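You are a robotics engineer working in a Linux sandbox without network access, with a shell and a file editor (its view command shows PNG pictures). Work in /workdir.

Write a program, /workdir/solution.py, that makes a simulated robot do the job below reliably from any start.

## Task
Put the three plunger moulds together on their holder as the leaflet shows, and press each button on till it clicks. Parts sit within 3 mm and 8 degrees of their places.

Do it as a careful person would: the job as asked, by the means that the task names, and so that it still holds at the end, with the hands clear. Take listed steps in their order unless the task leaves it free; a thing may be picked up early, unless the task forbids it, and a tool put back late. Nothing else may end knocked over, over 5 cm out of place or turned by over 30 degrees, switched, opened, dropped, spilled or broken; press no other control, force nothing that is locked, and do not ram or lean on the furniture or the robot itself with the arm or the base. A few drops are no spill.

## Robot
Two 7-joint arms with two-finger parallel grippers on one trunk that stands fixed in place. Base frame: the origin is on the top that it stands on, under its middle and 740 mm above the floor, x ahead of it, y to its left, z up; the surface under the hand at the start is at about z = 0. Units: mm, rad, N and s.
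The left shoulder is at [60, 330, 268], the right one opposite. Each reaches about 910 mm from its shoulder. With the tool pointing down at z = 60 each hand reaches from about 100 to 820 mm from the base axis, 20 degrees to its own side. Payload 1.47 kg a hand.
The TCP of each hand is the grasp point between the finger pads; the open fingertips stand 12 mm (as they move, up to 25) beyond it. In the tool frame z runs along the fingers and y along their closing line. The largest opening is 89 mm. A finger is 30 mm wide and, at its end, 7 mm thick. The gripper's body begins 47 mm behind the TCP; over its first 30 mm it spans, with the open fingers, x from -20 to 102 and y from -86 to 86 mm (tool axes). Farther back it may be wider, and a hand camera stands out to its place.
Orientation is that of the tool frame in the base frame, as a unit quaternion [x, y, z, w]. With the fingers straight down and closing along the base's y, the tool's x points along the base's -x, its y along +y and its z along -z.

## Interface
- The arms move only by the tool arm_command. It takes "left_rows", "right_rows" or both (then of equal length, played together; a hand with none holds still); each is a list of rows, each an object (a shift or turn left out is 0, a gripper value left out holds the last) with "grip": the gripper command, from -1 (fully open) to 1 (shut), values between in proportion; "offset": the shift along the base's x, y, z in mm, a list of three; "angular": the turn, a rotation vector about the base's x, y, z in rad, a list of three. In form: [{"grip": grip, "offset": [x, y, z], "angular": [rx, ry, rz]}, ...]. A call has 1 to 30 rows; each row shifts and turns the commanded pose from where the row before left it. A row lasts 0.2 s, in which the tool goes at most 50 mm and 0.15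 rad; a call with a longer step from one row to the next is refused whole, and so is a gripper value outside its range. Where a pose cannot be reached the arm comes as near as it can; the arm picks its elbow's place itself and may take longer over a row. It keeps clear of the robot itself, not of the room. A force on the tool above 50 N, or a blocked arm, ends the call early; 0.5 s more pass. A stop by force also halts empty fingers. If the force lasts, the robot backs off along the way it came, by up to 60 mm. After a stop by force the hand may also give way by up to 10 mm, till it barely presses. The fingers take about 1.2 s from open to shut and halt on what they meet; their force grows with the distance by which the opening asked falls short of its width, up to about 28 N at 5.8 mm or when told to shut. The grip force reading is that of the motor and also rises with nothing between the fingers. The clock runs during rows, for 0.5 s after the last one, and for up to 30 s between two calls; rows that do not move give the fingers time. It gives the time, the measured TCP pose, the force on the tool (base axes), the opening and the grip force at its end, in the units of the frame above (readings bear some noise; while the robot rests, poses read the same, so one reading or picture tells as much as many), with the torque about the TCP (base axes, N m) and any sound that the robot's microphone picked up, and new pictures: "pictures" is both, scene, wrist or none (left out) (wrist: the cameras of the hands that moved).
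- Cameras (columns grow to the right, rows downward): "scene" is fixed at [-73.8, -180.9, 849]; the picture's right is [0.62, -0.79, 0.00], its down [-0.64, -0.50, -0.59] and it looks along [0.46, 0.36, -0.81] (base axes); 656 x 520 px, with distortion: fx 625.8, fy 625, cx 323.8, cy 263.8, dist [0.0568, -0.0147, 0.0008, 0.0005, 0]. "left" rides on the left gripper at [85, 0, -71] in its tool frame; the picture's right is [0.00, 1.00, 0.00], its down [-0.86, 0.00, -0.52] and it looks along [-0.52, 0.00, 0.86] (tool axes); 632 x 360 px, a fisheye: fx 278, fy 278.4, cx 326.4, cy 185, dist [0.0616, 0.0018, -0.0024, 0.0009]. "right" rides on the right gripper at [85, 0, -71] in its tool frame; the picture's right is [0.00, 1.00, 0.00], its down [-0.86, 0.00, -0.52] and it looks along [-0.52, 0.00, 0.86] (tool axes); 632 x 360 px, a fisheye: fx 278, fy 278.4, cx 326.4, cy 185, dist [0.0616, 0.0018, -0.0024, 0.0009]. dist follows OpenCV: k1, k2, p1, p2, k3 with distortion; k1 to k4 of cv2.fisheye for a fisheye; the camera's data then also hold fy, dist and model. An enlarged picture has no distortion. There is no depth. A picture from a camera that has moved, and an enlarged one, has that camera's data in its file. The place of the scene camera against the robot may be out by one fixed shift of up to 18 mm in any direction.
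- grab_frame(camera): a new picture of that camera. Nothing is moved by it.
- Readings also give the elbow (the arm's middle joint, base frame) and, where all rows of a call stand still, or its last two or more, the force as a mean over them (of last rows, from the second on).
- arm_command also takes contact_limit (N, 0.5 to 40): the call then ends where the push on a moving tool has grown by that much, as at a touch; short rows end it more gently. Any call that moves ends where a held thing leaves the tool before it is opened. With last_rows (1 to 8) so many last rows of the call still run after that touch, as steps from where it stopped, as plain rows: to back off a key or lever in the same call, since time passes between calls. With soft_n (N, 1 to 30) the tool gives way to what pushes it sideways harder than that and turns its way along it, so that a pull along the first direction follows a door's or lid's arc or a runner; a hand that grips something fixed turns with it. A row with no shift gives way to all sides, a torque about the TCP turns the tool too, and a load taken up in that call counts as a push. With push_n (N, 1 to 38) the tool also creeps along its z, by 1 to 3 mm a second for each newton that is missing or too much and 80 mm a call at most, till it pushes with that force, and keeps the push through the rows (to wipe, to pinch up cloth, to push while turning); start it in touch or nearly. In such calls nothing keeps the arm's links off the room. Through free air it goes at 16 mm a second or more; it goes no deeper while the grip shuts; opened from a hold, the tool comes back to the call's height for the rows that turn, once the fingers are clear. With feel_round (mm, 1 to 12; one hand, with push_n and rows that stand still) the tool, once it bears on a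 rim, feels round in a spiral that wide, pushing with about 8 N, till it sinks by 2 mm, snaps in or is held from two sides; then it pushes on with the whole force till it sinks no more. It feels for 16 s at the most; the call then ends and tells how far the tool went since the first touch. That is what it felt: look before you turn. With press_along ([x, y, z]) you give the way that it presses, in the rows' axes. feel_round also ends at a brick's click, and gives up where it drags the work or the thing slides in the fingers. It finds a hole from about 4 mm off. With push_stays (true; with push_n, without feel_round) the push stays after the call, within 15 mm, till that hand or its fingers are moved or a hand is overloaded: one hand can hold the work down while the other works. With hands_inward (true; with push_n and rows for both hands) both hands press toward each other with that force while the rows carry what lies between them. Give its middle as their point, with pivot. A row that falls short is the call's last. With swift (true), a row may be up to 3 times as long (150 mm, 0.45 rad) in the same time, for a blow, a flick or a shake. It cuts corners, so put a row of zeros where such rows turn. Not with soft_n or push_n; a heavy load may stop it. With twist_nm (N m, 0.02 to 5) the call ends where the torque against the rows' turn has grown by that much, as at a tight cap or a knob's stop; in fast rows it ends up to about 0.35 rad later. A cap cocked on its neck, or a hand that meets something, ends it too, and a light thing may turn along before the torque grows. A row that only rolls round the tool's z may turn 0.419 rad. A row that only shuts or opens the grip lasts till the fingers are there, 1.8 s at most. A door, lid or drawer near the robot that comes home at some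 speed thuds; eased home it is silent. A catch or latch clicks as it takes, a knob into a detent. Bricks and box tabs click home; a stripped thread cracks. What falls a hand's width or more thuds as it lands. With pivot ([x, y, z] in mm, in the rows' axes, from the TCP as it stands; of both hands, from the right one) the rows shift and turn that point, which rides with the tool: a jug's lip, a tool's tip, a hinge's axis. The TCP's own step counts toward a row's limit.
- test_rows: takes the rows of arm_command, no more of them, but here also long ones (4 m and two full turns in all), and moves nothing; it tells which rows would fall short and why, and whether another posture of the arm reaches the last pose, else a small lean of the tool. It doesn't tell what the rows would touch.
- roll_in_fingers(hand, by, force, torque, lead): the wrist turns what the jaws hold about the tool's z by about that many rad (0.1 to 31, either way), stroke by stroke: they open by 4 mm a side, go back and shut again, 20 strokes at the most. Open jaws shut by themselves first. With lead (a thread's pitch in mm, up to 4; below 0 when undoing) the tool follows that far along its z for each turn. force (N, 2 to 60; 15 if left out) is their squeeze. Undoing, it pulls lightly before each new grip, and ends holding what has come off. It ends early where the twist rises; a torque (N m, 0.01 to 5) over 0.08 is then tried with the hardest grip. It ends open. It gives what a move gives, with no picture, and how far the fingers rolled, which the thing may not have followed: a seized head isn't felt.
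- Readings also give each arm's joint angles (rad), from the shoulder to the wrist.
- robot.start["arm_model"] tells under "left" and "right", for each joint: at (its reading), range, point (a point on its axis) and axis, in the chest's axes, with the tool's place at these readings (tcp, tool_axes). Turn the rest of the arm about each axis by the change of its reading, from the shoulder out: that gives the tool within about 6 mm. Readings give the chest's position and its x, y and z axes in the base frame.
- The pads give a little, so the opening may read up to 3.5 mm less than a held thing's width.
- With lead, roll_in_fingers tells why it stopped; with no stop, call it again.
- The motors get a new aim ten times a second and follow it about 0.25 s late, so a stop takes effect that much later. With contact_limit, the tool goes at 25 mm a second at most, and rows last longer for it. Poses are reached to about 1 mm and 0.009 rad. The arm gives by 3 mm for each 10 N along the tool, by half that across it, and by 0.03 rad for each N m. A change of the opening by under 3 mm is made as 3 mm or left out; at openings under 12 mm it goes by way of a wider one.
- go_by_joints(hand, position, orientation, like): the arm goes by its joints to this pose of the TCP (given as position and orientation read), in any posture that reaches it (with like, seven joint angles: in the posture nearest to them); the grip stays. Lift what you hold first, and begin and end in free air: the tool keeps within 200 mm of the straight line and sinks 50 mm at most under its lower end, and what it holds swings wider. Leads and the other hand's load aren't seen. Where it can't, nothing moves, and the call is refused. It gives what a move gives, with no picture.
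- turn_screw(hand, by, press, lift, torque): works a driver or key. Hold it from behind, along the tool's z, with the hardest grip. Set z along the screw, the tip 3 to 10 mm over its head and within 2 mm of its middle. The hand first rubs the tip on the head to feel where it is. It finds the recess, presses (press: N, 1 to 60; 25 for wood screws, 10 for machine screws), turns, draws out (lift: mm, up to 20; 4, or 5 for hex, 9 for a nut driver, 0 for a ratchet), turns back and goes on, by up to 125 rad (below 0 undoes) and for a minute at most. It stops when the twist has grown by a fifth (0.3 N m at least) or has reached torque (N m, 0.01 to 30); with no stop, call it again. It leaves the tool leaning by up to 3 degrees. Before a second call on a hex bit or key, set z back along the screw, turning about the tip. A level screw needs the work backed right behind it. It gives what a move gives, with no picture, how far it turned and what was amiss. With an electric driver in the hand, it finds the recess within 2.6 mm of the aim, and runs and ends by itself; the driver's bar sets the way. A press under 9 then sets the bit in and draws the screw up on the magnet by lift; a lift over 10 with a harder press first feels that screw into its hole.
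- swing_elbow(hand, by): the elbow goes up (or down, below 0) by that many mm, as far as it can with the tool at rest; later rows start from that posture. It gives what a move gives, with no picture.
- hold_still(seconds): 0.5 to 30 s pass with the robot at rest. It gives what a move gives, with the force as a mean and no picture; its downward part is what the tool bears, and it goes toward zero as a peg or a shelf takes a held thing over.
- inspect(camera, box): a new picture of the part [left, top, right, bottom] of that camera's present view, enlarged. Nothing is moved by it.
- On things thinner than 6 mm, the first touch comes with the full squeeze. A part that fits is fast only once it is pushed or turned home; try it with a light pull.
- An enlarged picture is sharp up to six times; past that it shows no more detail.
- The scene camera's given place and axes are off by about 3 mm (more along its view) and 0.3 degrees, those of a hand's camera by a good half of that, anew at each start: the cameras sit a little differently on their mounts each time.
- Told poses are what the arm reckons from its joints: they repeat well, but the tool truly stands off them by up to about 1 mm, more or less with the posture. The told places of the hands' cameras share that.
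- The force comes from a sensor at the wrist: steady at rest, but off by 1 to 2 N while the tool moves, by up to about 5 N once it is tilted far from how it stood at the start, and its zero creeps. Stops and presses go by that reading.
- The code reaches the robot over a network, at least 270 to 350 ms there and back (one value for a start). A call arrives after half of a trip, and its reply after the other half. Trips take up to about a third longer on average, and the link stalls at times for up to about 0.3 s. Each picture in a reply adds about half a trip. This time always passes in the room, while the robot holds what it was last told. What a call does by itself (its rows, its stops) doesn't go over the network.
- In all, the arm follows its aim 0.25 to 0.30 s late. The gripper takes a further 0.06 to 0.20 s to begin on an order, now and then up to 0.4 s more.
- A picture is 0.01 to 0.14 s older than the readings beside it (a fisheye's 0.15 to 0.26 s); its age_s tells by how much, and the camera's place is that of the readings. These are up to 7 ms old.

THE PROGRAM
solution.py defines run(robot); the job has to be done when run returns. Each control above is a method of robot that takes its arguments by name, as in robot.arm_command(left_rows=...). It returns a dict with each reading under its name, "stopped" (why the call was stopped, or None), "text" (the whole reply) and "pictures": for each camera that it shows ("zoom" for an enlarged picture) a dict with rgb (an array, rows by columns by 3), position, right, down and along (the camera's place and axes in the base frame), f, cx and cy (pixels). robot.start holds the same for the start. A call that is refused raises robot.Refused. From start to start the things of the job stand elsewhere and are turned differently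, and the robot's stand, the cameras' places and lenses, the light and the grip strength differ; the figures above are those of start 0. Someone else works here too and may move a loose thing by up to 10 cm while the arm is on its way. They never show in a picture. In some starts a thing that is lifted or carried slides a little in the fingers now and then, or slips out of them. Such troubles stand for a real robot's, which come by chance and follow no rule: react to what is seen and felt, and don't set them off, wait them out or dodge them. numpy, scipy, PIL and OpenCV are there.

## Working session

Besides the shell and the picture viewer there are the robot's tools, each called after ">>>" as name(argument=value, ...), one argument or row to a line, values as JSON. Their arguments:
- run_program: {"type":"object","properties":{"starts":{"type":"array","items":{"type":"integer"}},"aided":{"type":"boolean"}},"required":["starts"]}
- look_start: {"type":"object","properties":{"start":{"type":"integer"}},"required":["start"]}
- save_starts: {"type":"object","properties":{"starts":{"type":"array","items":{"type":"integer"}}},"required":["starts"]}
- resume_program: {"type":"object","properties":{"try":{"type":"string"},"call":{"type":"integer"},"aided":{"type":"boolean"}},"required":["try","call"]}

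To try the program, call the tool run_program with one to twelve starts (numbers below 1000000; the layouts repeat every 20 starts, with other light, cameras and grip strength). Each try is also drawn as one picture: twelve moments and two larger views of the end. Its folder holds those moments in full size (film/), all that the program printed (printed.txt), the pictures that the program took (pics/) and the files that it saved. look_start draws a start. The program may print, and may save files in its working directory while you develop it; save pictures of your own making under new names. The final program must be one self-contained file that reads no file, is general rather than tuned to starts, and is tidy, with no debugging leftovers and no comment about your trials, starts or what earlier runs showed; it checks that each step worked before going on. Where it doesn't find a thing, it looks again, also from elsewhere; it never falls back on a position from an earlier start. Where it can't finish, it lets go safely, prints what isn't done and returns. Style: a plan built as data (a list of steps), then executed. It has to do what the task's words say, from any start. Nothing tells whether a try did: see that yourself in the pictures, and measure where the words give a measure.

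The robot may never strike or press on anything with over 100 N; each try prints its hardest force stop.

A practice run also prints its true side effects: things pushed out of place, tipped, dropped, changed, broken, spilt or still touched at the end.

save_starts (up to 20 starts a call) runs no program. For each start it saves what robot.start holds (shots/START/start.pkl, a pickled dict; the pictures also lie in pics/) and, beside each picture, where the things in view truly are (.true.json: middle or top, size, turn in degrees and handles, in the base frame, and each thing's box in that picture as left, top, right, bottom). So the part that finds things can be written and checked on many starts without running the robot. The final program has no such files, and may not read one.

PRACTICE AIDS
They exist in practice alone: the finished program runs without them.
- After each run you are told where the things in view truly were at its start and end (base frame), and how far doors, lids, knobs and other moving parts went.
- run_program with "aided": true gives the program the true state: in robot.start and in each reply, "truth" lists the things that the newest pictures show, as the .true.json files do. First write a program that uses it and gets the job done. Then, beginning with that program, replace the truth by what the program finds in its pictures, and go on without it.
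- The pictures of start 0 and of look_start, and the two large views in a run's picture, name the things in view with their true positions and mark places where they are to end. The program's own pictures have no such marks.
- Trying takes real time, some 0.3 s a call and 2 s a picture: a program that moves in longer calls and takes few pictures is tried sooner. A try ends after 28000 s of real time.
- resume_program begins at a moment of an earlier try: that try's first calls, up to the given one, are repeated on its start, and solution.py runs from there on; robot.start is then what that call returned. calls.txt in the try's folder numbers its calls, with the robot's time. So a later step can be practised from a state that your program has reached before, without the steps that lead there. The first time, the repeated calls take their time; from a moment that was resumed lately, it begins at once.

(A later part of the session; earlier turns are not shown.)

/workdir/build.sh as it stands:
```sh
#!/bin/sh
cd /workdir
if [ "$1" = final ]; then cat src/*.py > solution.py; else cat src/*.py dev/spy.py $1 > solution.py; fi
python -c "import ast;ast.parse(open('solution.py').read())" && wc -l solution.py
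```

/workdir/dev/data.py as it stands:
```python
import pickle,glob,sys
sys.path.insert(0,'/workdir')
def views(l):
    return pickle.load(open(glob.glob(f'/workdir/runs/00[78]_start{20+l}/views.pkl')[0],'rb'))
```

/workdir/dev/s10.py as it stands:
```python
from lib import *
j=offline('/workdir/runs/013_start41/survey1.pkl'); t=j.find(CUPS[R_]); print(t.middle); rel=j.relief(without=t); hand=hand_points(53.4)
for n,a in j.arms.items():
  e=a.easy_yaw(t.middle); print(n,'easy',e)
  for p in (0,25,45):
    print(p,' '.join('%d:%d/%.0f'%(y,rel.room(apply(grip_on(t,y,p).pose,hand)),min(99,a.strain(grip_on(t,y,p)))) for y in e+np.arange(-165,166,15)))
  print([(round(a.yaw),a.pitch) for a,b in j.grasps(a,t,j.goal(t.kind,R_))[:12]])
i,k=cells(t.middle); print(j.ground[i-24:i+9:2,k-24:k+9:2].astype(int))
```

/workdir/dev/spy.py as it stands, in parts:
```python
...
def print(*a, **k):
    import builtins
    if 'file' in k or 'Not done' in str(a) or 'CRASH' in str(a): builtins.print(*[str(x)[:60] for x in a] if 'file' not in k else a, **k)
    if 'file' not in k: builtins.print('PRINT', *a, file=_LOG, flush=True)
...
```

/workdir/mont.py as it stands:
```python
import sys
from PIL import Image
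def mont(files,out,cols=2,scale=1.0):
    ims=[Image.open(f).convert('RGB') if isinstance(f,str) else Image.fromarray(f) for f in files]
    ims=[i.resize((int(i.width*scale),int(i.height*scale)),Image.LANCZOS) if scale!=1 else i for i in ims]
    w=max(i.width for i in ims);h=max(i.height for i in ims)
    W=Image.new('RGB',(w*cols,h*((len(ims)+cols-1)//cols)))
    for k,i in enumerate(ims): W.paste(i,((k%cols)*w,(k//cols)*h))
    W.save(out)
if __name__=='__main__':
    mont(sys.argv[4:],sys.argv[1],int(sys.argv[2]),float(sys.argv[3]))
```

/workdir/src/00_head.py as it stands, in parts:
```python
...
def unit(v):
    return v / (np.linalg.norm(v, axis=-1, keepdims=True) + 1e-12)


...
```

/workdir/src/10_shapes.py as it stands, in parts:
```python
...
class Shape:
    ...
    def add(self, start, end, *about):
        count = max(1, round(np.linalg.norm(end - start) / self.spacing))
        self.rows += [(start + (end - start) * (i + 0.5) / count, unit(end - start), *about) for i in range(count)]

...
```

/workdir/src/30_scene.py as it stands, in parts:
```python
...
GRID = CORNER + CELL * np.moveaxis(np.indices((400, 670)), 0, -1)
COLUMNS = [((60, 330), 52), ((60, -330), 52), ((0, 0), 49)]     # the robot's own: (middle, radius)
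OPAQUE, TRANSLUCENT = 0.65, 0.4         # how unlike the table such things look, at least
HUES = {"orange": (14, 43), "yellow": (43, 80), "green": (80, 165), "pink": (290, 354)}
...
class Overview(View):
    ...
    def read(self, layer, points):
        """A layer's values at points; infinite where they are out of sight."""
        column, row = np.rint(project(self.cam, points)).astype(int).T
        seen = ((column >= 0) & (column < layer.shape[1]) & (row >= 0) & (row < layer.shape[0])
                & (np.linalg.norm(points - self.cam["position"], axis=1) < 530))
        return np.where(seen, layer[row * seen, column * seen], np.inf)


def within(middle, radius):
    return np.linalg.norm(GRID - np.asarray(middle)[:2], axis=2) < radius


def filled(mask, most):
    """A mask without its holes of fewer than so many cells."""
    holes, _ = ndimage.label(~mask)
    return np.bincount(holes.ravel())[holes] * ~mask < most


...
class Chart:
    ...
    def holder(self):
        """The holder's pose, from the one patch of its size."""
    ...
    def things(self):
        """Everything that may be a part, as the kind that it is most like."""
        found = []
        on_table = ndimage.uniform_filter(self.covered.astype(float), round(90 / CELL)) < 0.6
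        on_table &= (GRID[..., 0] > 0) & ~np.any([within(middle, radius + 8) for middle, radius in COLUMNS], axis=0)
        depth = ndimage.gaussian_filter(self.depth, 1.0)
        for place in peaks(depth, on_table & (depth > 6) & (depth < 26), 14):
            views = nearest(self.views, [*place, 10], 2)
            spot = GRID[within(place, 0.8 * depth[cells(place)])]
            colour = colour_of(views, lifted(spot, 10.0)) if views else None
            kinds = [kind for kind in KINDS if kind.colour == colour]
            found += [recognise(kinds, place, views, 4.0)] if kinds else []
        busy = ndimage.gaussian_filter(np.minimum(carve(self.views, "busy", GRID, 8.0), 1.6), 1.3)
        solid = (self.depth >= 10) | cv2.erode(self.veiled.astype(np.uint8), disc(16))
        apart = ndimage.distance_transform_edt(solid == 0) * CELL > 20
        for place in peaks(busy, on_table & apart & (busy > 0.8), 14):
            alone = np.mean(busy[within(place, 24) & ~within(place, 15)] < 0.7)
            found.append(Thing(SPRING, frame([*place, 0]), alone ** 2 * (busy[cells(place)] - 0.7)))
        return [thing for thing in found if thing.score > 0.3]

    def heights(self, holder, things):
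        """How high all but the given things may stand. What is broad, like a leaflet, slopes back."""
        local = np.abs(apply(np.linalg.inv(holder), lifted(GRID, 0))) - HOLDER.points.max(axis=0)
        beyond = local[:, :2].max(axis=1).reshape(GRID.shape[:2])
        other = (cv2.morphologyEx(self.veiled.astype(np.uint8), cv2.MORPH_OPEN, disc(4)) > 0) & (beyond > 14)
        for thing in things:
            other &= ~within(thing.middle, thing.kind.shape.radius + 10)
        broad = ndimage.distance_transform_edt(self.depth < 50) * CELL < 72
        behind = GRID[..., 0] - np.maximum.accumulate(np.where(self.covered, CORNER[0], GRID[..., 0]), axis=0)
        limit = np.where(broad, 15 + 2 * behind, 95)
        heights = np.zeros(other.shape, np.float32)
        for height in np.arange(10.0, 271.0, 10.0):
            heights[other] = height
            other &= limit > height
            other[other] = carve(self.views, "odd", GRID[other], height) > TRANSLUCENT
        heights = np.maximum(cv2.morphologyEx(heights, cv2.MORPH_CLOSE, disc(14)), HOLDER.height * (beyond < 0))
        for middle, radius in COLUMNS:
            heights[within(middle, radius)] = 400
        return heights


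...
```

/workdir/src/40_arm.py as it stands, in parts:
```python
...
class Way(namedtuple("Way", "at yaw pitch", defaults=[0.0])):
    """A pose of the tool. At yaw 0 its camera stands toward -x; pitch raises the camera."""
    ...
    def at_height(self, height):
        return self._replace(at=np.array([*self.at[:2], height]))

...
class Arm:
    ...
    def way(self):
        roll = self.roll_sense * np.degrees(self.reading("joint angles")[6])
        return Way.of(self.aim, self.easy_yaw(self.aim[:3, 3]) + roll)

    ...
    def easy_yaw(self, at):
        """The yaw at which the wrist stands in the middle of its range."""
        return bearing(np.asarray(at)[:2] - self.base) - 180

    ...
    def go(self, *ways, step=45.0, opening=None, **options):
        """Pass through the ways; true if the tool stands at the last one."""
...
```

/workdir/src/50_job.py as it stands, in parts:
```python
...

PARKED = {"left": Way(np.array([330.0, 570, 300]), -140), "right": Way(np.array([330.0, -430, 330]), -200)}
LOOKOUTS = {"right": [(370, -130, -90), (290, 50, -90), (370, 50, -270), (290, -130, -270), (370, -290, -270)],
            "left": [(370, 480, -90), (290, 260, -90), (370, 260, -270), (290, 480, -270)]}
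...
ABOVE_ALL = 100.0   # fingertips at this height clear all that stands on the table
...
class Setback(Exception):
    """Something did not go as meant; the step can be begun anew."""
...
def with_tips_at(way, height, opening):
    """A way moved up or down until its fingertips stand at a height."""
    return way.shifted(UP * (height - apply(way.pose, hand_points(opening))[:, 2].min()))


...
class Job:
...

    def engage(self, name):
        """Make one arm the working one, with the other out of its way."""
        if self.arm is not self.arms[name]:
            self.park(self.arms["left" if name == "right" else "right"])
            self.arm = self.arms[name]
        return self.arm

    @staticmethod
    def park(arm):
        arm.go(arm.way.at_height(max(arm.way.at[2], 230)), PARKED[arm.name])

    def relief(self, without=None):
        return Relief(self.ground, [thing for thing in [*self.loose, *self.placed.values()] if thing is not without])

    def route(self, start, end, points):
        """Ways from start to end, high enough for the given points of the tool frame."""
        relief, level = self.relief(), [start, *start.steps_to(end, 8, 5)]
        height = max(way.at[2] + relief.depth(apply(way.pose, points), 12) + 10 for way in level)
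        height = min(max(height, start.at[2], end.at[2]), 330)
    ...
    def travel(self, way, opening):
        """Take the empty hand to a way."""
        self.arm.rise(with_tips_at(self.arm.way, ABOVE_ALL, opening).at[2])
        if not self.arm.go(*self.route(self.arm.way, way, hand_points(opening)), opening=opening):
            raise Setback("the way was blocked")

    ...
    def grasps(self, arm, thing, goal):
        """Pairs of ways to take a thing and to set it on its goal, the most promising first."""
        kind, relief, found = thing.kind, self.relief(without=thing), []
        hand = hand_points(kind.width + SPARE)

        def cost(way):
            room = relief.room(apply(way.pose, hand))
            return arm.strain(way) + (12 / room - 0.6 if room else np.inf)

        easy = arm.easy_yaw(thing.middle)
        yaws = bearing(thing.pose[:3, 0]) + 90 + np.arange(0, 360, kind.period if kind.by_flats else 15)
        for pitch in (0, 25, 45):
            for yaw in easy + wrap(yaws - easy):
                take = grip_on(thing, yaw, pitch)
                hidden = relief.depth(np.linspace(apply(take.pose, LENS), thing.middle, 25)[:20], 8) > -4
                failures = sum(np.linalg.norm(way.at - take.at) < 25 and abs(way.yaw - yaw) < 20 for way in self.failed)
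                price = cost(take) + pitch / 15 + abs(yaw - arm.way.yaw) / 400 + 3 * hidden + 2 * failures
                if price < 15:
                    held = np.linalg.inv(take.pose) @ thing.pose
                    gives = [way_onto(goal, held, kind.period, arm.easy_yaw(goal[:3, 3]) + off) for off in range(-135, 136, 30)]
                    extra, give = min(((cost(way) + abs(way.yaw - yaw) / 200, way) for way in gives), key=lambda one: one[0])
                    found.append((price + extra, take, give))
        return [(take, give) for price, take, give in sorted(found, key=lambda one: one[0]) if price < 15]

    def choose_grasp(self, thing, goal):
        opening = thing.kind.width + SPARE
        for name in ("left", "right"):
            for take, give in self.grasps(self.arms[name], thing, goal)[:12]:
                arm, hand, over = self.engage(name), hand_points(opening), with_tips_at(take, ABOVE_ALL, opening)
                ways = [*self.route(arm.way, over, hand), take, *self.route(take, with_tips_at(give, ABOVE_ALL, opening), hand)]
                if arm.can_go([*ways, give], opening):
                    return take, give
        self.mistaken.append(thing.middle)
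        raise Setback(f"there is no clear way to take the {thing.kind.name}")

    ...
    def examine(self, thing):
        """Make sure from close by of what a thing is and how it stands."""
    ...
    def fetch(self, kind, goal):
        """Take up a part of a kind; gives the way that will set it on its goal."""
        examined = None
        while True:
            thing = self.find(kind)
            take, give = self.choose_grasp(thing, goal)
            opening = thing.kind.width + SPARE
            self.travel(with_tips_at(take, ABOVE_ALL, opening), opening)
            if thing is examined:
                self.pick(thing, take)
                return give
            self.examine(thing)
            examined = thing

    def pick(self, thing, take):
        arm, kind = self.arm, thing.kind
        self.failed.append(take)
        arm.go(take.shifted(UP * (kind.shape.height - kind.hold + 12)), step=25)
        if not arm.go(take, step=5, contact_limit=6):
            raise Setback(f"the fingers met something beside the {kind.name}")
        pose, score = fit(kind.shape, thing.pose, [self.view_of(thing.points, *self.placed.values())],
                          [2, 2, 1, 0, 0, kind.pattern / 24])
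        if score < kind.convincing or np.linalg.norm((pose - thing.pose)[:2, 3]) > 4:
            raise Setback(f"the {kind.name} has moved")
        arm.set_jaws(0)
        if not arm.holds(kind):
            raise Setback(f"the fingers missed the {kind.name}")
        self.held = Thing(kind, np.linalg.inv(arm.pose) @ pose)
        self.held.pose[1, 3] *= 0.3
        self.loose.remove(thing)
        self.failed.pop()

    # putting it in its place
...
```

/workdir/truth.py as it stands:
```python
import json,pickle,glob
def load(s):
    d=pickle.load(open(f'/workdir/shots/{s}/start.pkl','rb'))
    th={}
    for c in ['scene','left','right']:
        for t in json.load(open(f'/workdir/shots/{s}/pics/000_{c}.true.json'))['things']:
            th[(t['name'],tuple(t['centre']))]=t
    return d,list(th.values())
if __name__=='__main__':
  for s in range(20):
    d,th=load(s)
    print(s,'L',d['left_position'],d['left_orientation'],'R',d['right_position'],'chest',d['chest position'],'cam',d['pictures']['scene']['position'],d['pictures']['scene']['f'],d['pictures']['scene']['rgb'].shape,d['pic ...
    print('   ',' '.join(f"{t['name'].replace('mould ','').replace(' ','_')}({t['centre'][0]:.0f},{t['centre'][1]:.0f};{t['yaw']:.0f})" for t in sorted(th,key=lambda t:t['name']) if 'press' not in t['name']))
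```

View /workdir/pics/a.png

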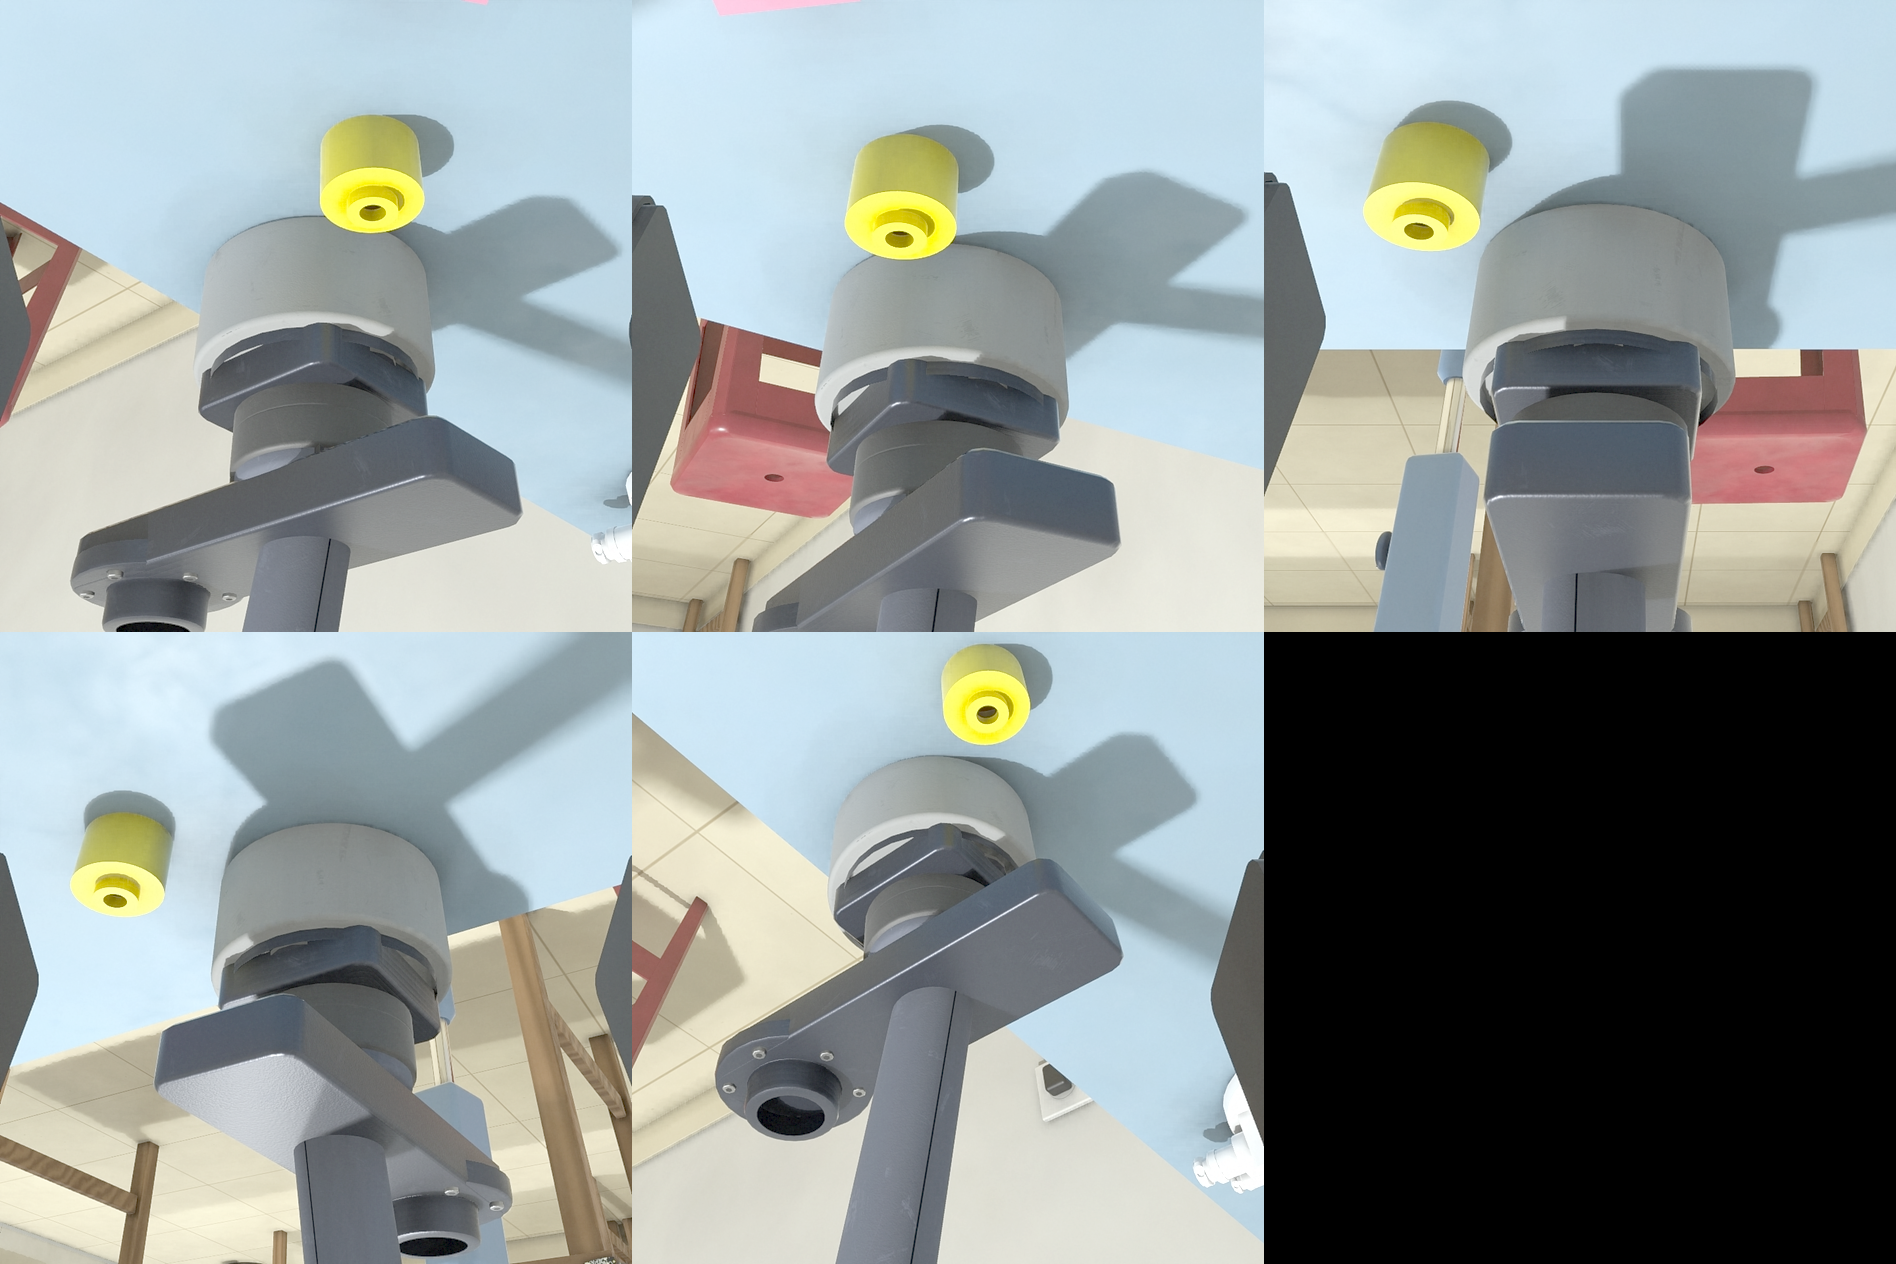

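```bash
cd /workdir/dev && cat > s11.py <<'E'
from lib import *
C=pickle.load(open('/workdir/runs/014_start41/cams.pkl','rb'))[1::2]
def ray(c,u,v): return unit(c['along']+c['right']*(u-c['cx'])/c['f']+c['down']*(v-c['cy'])/c['f'])
def tri(obs):
    A=np.zeros((3,3));b=np.zeros(3)
    for i,u,v in obs:
        d=ray(C[i],u%632,v%632);M=np.eye(3)-np.outer(d,d);A+=M;b+=M@C[i]['position']
    return np.linalg.solve(A,b)
print('top +y',tri([(0,440,470),(1,965,515),(2,1487,500),(4,1050,900)]))
print('top -y',tri([(0,520,522),(1,1118,545),(2,1690,500),(4,1120,955)]))
print('bot +y',tri([(0,440,420),(1,975,452),(2,1490,425),(4,1048,860)]))
print('lens',tri([(0,157,632-1),(3,432,1246),(4,795,1115)]))
print('post +front',tri([(0,325,540),(1,938,590),(2,1577,573),(4,955,992)]))
E
python s11.py
```

```text
top +y [ 69.7   25.25 107.16]
top -y [ 69.68 -24.29 106.11]
bot +y [73.03 25.93 91.29]
lens [-79.34   0.13 120.45]
post +front [ 10.36   5.23 107.82]
```

```bash
cd /workdir/dev && cat > s12.py <<'E'
import glob,pickle,sys,numpy as np
sys.path.insert(0,'/workdir')
from truth import load
for d in sorted(glob.glob('/workdir/runs/'+sys.argv[1]+'*')):
    s=int(d.split('start')[1]); _,T0=load(s%20); seen=set()
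    for f in sorted(glob.glob(d+'/fit*.pkl')):
        D=pickle.load(open(f,'rb'))
        for t in D['truth']:
            z={'stamp':32,'cup':15,'spring':10,'button':8}.get(t['name'].split()[-1])
            if z is None or abs(t['centre'][2]-z)>0.5 or D['who'].split('<')[0] not in('recognise','examine') : continue
            dd=min([np.linalg.norm(np.subtract(t['centre'],q['centre'])) for q in T0 if q['name']==t['name']] or [0])
            k=(t['name'],tuple(t['centre']))
            if dd>1.5 and k not in seen: seen.add(k); print(d[-12:],f[-10:],t['name'],t['centre'],round(dd))
E
python s12.py 01; ls ../runs/013_start52; cat ../runs/013_start52/printed.txt; head -30 ../runs/013_start52/calls.txt
```

```text
/013_start52 fit019.pkl round mould cup [261.0, 6.0, 15.0] 20
/013_start53 fit001.pkl mould spring [131.0, 251.0, 10.0] 187
calls.txt
film
film.png
fit001.pkl
fit002.pkl
fit003.pkl
fit004.pkl
fit005.pkl
fit006.pkl
fit007.pkl
fit008.pkl
fit009.pkl
fit010.pkl
fit011.pkl
fit012.pkl
fit013.pkl
fit014.pkl
fit015.pkl
fit016.pkl
fit017.pkl
fit018.pkl
fit019.pkl
fit020.pkl
fit021.pkl
fit022.pkl
fit023.pkl
fit024.pkl
fit025.pkl
fit026.pkl
fit027.pkl
fit028.pkl
fit029.pkl
fit030.pkl
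fit031.pkl
fit032.pkl
fit033.pkl
fit034.pkl
fit035.pkl
fit036.pkl
fit037.pkl
fit038.pkl
fit039.pkl
fit040.pkl
fit041.pkl
fit042.pkl
fit043.pkl
fit044.pkl
fit045.pkl
fit046.pkl
fit047.pkl
fit048.pkl
fit049.pkl
fit050.pkl
fit051.pkl
fit052.pkl
fit053.pkl
fit054.pkl
fit055.pkl
fit056.pkl
fit057.pkl
fit058.pkl
fit059.pkl
fit060.pkl
fit061.pkl
fit062.pkl
fit063.pkl
log.txt
pics
printed.txt
solution.py
survey1.pkl
survey2.pkl
1 6.7 s arm_command
2 9.9 s arm_command
3 10.2 s grab_frame
4 13.1 s arm_command
5 13.4 s grab_frame
6 19.0 s arm_command
7 19.4 s grab_frame
8 22.2 s arm_command
9 22.6 s grab_frame
10 25.2 s arm_command
11 25.6 s grab_frame
12 29.1 s arm_command
13 31.4 s arm_command
14 31.6 s grab_frame
15 33.9 s arm_command
16 34.1 s grab_frame
17 39.7 s arm_command
18 40.0 s grab_frame
19 43.1 s arm_command
20 44.9 s arm_command
21 45.2 s grab_frame
22 54.3 s test_rows
23 58.6 s arm_command
24 58.9 s inspect
25 60.1 s test_rows
26 61.5 s arm_command
27 62.6 s arm_command
28 65.3 s arm_command
29 65.6 s inspect
30 67.6 s arm_command
```

```bash
cd /workdir/runs && grep -n -B6 -A5 "left the tool" 013_start52/log.txt | cut -c1-220; grep -h "grasp" 01[23]*/log.txt | grep -o "grasp [a-z]* (yaw [-0-9]* pitch [-0-9]*" | awk '{print $2,$6}' | sort | uniq -c; grep -l "left the tool" */log.txt */printed.txt; grep -h "sight_held" 013*/log.txt | awk '{print}' | python -c "
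import sys,re,numpy as np
for l in sys.stdin:
    m=re.search(r'moved \[(.*?)\] s(\S+)',l); v=np.array(m[1].split(),float); t=float(re.search(r'\[(.*?)\]',l)[1].split()[4])
    if np.abs(v[:3]).max()>1.8 or t>3 or float(m[2])<0.4: print(l.strip()[:170])
"
```

```text
84-   grasp left (yaw -255 pitch 0) (yaw -262 pitch -0)
85-#77 t130 travel<fetch<mount l [241.3   7.6 121.8] F [ 0.  -0.2 -0.2] w 53.5 0.0   
86-#78 t132 pick<fetch<mount l [241.3   7.7  64.7] F [-0.1 -0.3 -0.3] w 53.5 0.0   
87-#79 t134 pick<fetch<mount l [240.9   8.   31.2] F [ 0.  -0.1 -0.3] w 53.5 0.1   
88-   fit017 pick round cup [240.9   7.4  -0.8   0.    0. ] moved [-0.3  0.6  0.2  0. ] s0.88 err [-0.1  0.4 -0.8] yaw 7.0 round mould cup
89-#81 t136 set_jaws<pick<fetch l [241.    8.1  31.3] F [ 0.  -0.2 -0.2] w 36.4 28.3   
90:#82 t138 carry<place<mount l [249.2  17.  115.4] F [-0.2 -0.4 -0.4] w 0.0 21.7 stopped in row 5 (left hand): the held thing left the tool; the commanded pose is now the measured one  
91-PRINT To put the round cup over its stamp: the round cup slipped out of the fingers.
92-#83 t140 set_jaws<recover<carry_out l [249.4  17.1 115.5] F [-0.1 -0.3 -0.3] w 16.1 0.0   
93-#84 t141 rise<recover<carry_out l [248.7  17.1 199.9] F [ 0.4 -0.3 -0.4] w 16.1 0.1   
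94-#85 t145 park<engage<survey l [330.  571.1 300.6] F [ 0.2  0.1 -0.2] w 16.1 0.0   
95-#86 t150 survey<recover<carry_out r [ 401.9 -100.8  229.8] F [-0.1  0.   0.1] w 88.9 0.1   
    271 left 0
     19 left 25
     10 left 45
      2 right 45
013_start52/log.txt
005_start0/printed.txt
fit014 sight_held hexagon stamp [342.2 -35.9  18.6  30.2   0.8] moved [-0.3 -0.3 -2.8  0.1] s0.45 err [-0.7 -0.4  1.6] yaw 0.2 hexagon stamp
fit034 sight_held spring [343.1 119.4  78.7 137.8   3.1] moved [ 0.8  2.2 -1.7 -2.3] s0.51 err [-0.1  1.9 -1.3] yaw -3.2 mould spring
fit043 sight_held spring [ 291.5   14.3   81.3 -103.     4.3] moved [-0.3  0.8 -0.5  5.1] s0.55 err [-0.1  0.7 -0.8] yaw -7.0 mould spring
fit034 sight_held spring [ 342.6  115.7   80.2 -146.5    3.4] moved [-1.   0.9 -1.6  2.6] s0.56 err [-1.   1.3 -1.8] yaw -4.5 mould spring
fit028 sight_held hexagon cup [342.4 -35.9  83.9  29.4   0.2] moved [ 0.2  0.2  2.5 -0.2] s0.70 err [-0.6 -0.9 -0.1] yaw -0.6 hexagon mould cup
fit021 sight_held round cup [340.9 116.   82.8  -7.1   0.3] moved [-0.1 -0.7  2.2 -0. ] s0.98 err [-0.   0.  -1.2] yaw 8.9 round mould cup
fit038 sight_held spring [ 344.5   88.    80.9 -114.8    4.1] moved [-0.2  0.2  0.4 -4. ] s0.82 err [ 0.2 -1.6 -0.2] yaw 3.2 mould spring
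fit033 sight_held spring [ 344.2  117.    79.2 -174.9    4.1] moved [ 0.4  1.2  0.1 -4. ] s0.62 err [-0.1 -0.7 -0.8] yaw -12.9 mould spring
fit038 sight_held spring [344.   40.   78.8 154.1   5.2] moved [ 0.1  0.6 -0.6 -4.8] s0.64 err [-0.5 -0.8 -1.3] yaw -5.9 mould spring
fit043 sight_held spring [ 343.3  -34.6   79.3 -135.7    6.3] moved [-0.1  2.7 -0.2 -4.9] s0.68 err [-0.9  0.3 -0.8] yaw 7.3 mould spring
fit038 sight_held spring [341.6  42.   79.6 -46.2   4.7] moved [-0.2  1.6 -0.9 12.8] s0.56 err [ 0.1  0.4 -0.5] yaw -14.2 mould spring
fit043 sight_held spring [ 343.5  -34.2   81.6 -172.8    4.9] moved [0.3 0.7 1.3 6.1] s0.63 err [-0.5 -0.1  1.5] yaw 9.2 mould spring
```

```bash
cd /workdir && python - <<'E'
import re
def sub(f,a,b):
    s=open(f).read(); assert s.count(a)==1,(f,a,s.count(a)); open(f,'w').write(s.replace(a,b))
f='src/30_scene.py'
sub(f,'''COLUMNS = [((60, 330), 52), ((60, -330), 52), ((0, 0), 49)]     # the robot's own: (middle, radius)
''','''OWN_BODY = [((60, 330), 52, 400), ((60, -330), 52, 400),        # round pieces: (middle, radius, height)
            ((0, 0), 49, 52), ((54, 7), 21, 108), ((54, -7), 21, 108), ((20, 0), 28, 108), ((0, 0), 17, 400)]
''')
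sub(f,'''        on_table &= (GRID[..., 0] > 0) & ~np.any([within(middle, radius + 8) for middle, radius in COLUMNS], axis=0)
''','''        on_table &= (GRID[..., 0] > 0) & ~own_footing(8)
''')
sub(f,'''def filled(mask, most):''','''def own_footing(margin):
    return np.any([within(middle, radius + margin) for middle, radius, _ in OWN_BODY[:3]], axis=0)


def filled(mask, most):''')
sub(f,'''> 0) & (beyond > 14)
''','''> 0) & (beyond > 14)
        other &= ~own_footing(14)
''')
sub(f,'''        for middle, radius in COLUMNS:
            heights[within(middle, radius)] = 400
''','''        for middle, radius, height in OWN_BODY:
            heights[within(middle, radius)] = height
''')
f='src/50_job.py'
sub(f,'''PARKED = {"left": Way(np.array([330.0, 570, 300]), -140), "right": Way(np.array([330.0, -430, 330]), -200)}
''','')
sub(f,'(370, -290, -270)','(370, -260, -270)')
sub(f,'''    @staticmethod
    def park(arm):
        arm.go(arm.way.at_height(max(arm.way.at[2], 230)), PARKED[arm.name])
''','''    def park(self, arm):
        """Take an arm to its own side, no farther from the work than it must go."""
        side = np.sign(arm.base[1])
        out = 380 + 200 * side if self.holder is None else np.clip(520 + side * self.holder[1, 3], 180, 700)
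        at = np.array([330, side * out, 320])
        arm.go(arm.way.at_height(max(arm.way.at[2], 230)), Way(at, arm.easy_yaw(at)))
''')
sub(f,'for pitch in (0, 25, 45):','for pitch in (0, 15, 30, 45, -15):')
sub(f,'price = cost(take) + pitch / 15 +','price = cost(take) + max(pitch, -2 * pitch) / 15 +')
sub(f,'''[:12]:''','''[:20]:''')
sub(f,'''        self.mistaken.append(thing.middle)
        raise Setback(f"there is no clear''','''        raise Setback(f"there is no clear''')
sub(f,'''            self.travel(with_tips_at(take, ABOVE_ALL, opening), opening)
            if thing is examined:
                self.pick(thing, take)
                return give
            self.examine(thing)
            examined = thing
''','''            self.failed.append(take)
            self.travel(with_tips_at(take, ABOVE_ALL, opening), opening)
            if thing is examined:
                self.pick(thing, take)
                self.failed.pop()
                return give
            self.examine(thing)
            self.failed.pop()
            examined = thing
''')
sub(f,'''        self.failed.append(take)
        arm.go(take.shifted''','''        arm.go(take.shifted''')
sub(f,'''        self.loose.remove(thing)
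        self.failed.pop()
''','''        self.loose.remove(thing)
''')
E
cd dev && python s10.py | head -12; cd .. && ./build.sh
```

```text
[72.98 56.53 14.28]
left easy -267.28202139791506
0 -432:0/3 -417:0/2 -402:0/1 -387:0/0 -372:0/0 -357:0/0 -342:0/0 -327:0/0 -312:0/0 -297:0/0 -282:0/0 -267:0/0 -252:0/0 -237:0/0 -222:0/0 -207:0/0 -192:0/0 -177:0/0 -162:0/0 -147:0/0 -132:0/1 -117:0/2 -102:0/3
25 -432:0/3 -417:0/2 -402:0/1 -387:0/1 -372:0/1 -357:0/0 -342:0/0 -327:0/0 -312:0/1 -297:0/4 -282:0/7 -267:0/8 -252:0/7 -237:0/4 -222:0/1 -207:0/0 -192:0/0 -177:0/0 -162:0/1 -147:0/1 -132:0/1 -117:0/2 -102:0/3
45 -432:0/3 -417:0/2 -402:0/2 -387:0/1 -372:0/1 -357:0/1 -342:0/0 -327:0/0 -312:8/3 -297:12/9 -282:4/15 -267:0/18 -252:0/15 -237:0/9 -222:0/3 -207:0/0 -192:0/0 -177:0/1 -162:0/1 -147:0/1 -132:0/2 -117:0/2 -102:0/3
[(-120, -15), (-135, -15), (-105, -15), (-315, 45), (-300, 45)]
right easy -91.9237172073284
0 -256:0/3 -241:0/2 -226:0/1 -211:0/0 -196:0/0 -181:0/0 -166:0/0 -151:0/0 -136:0/0 -121:0/0 -106:0/0 -91:0/0 -76:0/0 -61:0/0 -46:0/0 -31:0/0 -16:0/0 -1:0/0 13:0/0 28:0/0 43:0/1 58:0/2 73:0/3
25 -256:0/3 -241:0/2 -226:0/1 -211:0/1 -196:0/0 -181:0/0 -166:0/0 -151:0/0 -136:0/0 -121:0/0 -106:0/0 -91:0/0 -76:0/0 -61:0/0 -46:0/0 -31:0/0 -16:0/0 -1:0/0 13:0/0 28:0/1 43:0/1 58:0/2 73:0/3
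45 -256:0/3 -241:0/2 -226:0/2 -211:0/1 -196:0/1 -181:0/0 -166:0/0 -151:0/0 -136:0/0 -121:0/0 -106:0/2 -91:0/4 -76:0/2 -61:0/0 -46:0/0 -31:0/0 -16:0/0 -1:0/0 13:0/1 28:0/1 43:4/2 58:12/2 73:8/3
[(-120, -15), (-105, -15), (-135, -15), (45, 45), (60, 45), (75, 45)]
[[108 108 108 108 108  52  52  52  52   0   0   0   0   0   0   0   0]
1119 solution.py
```

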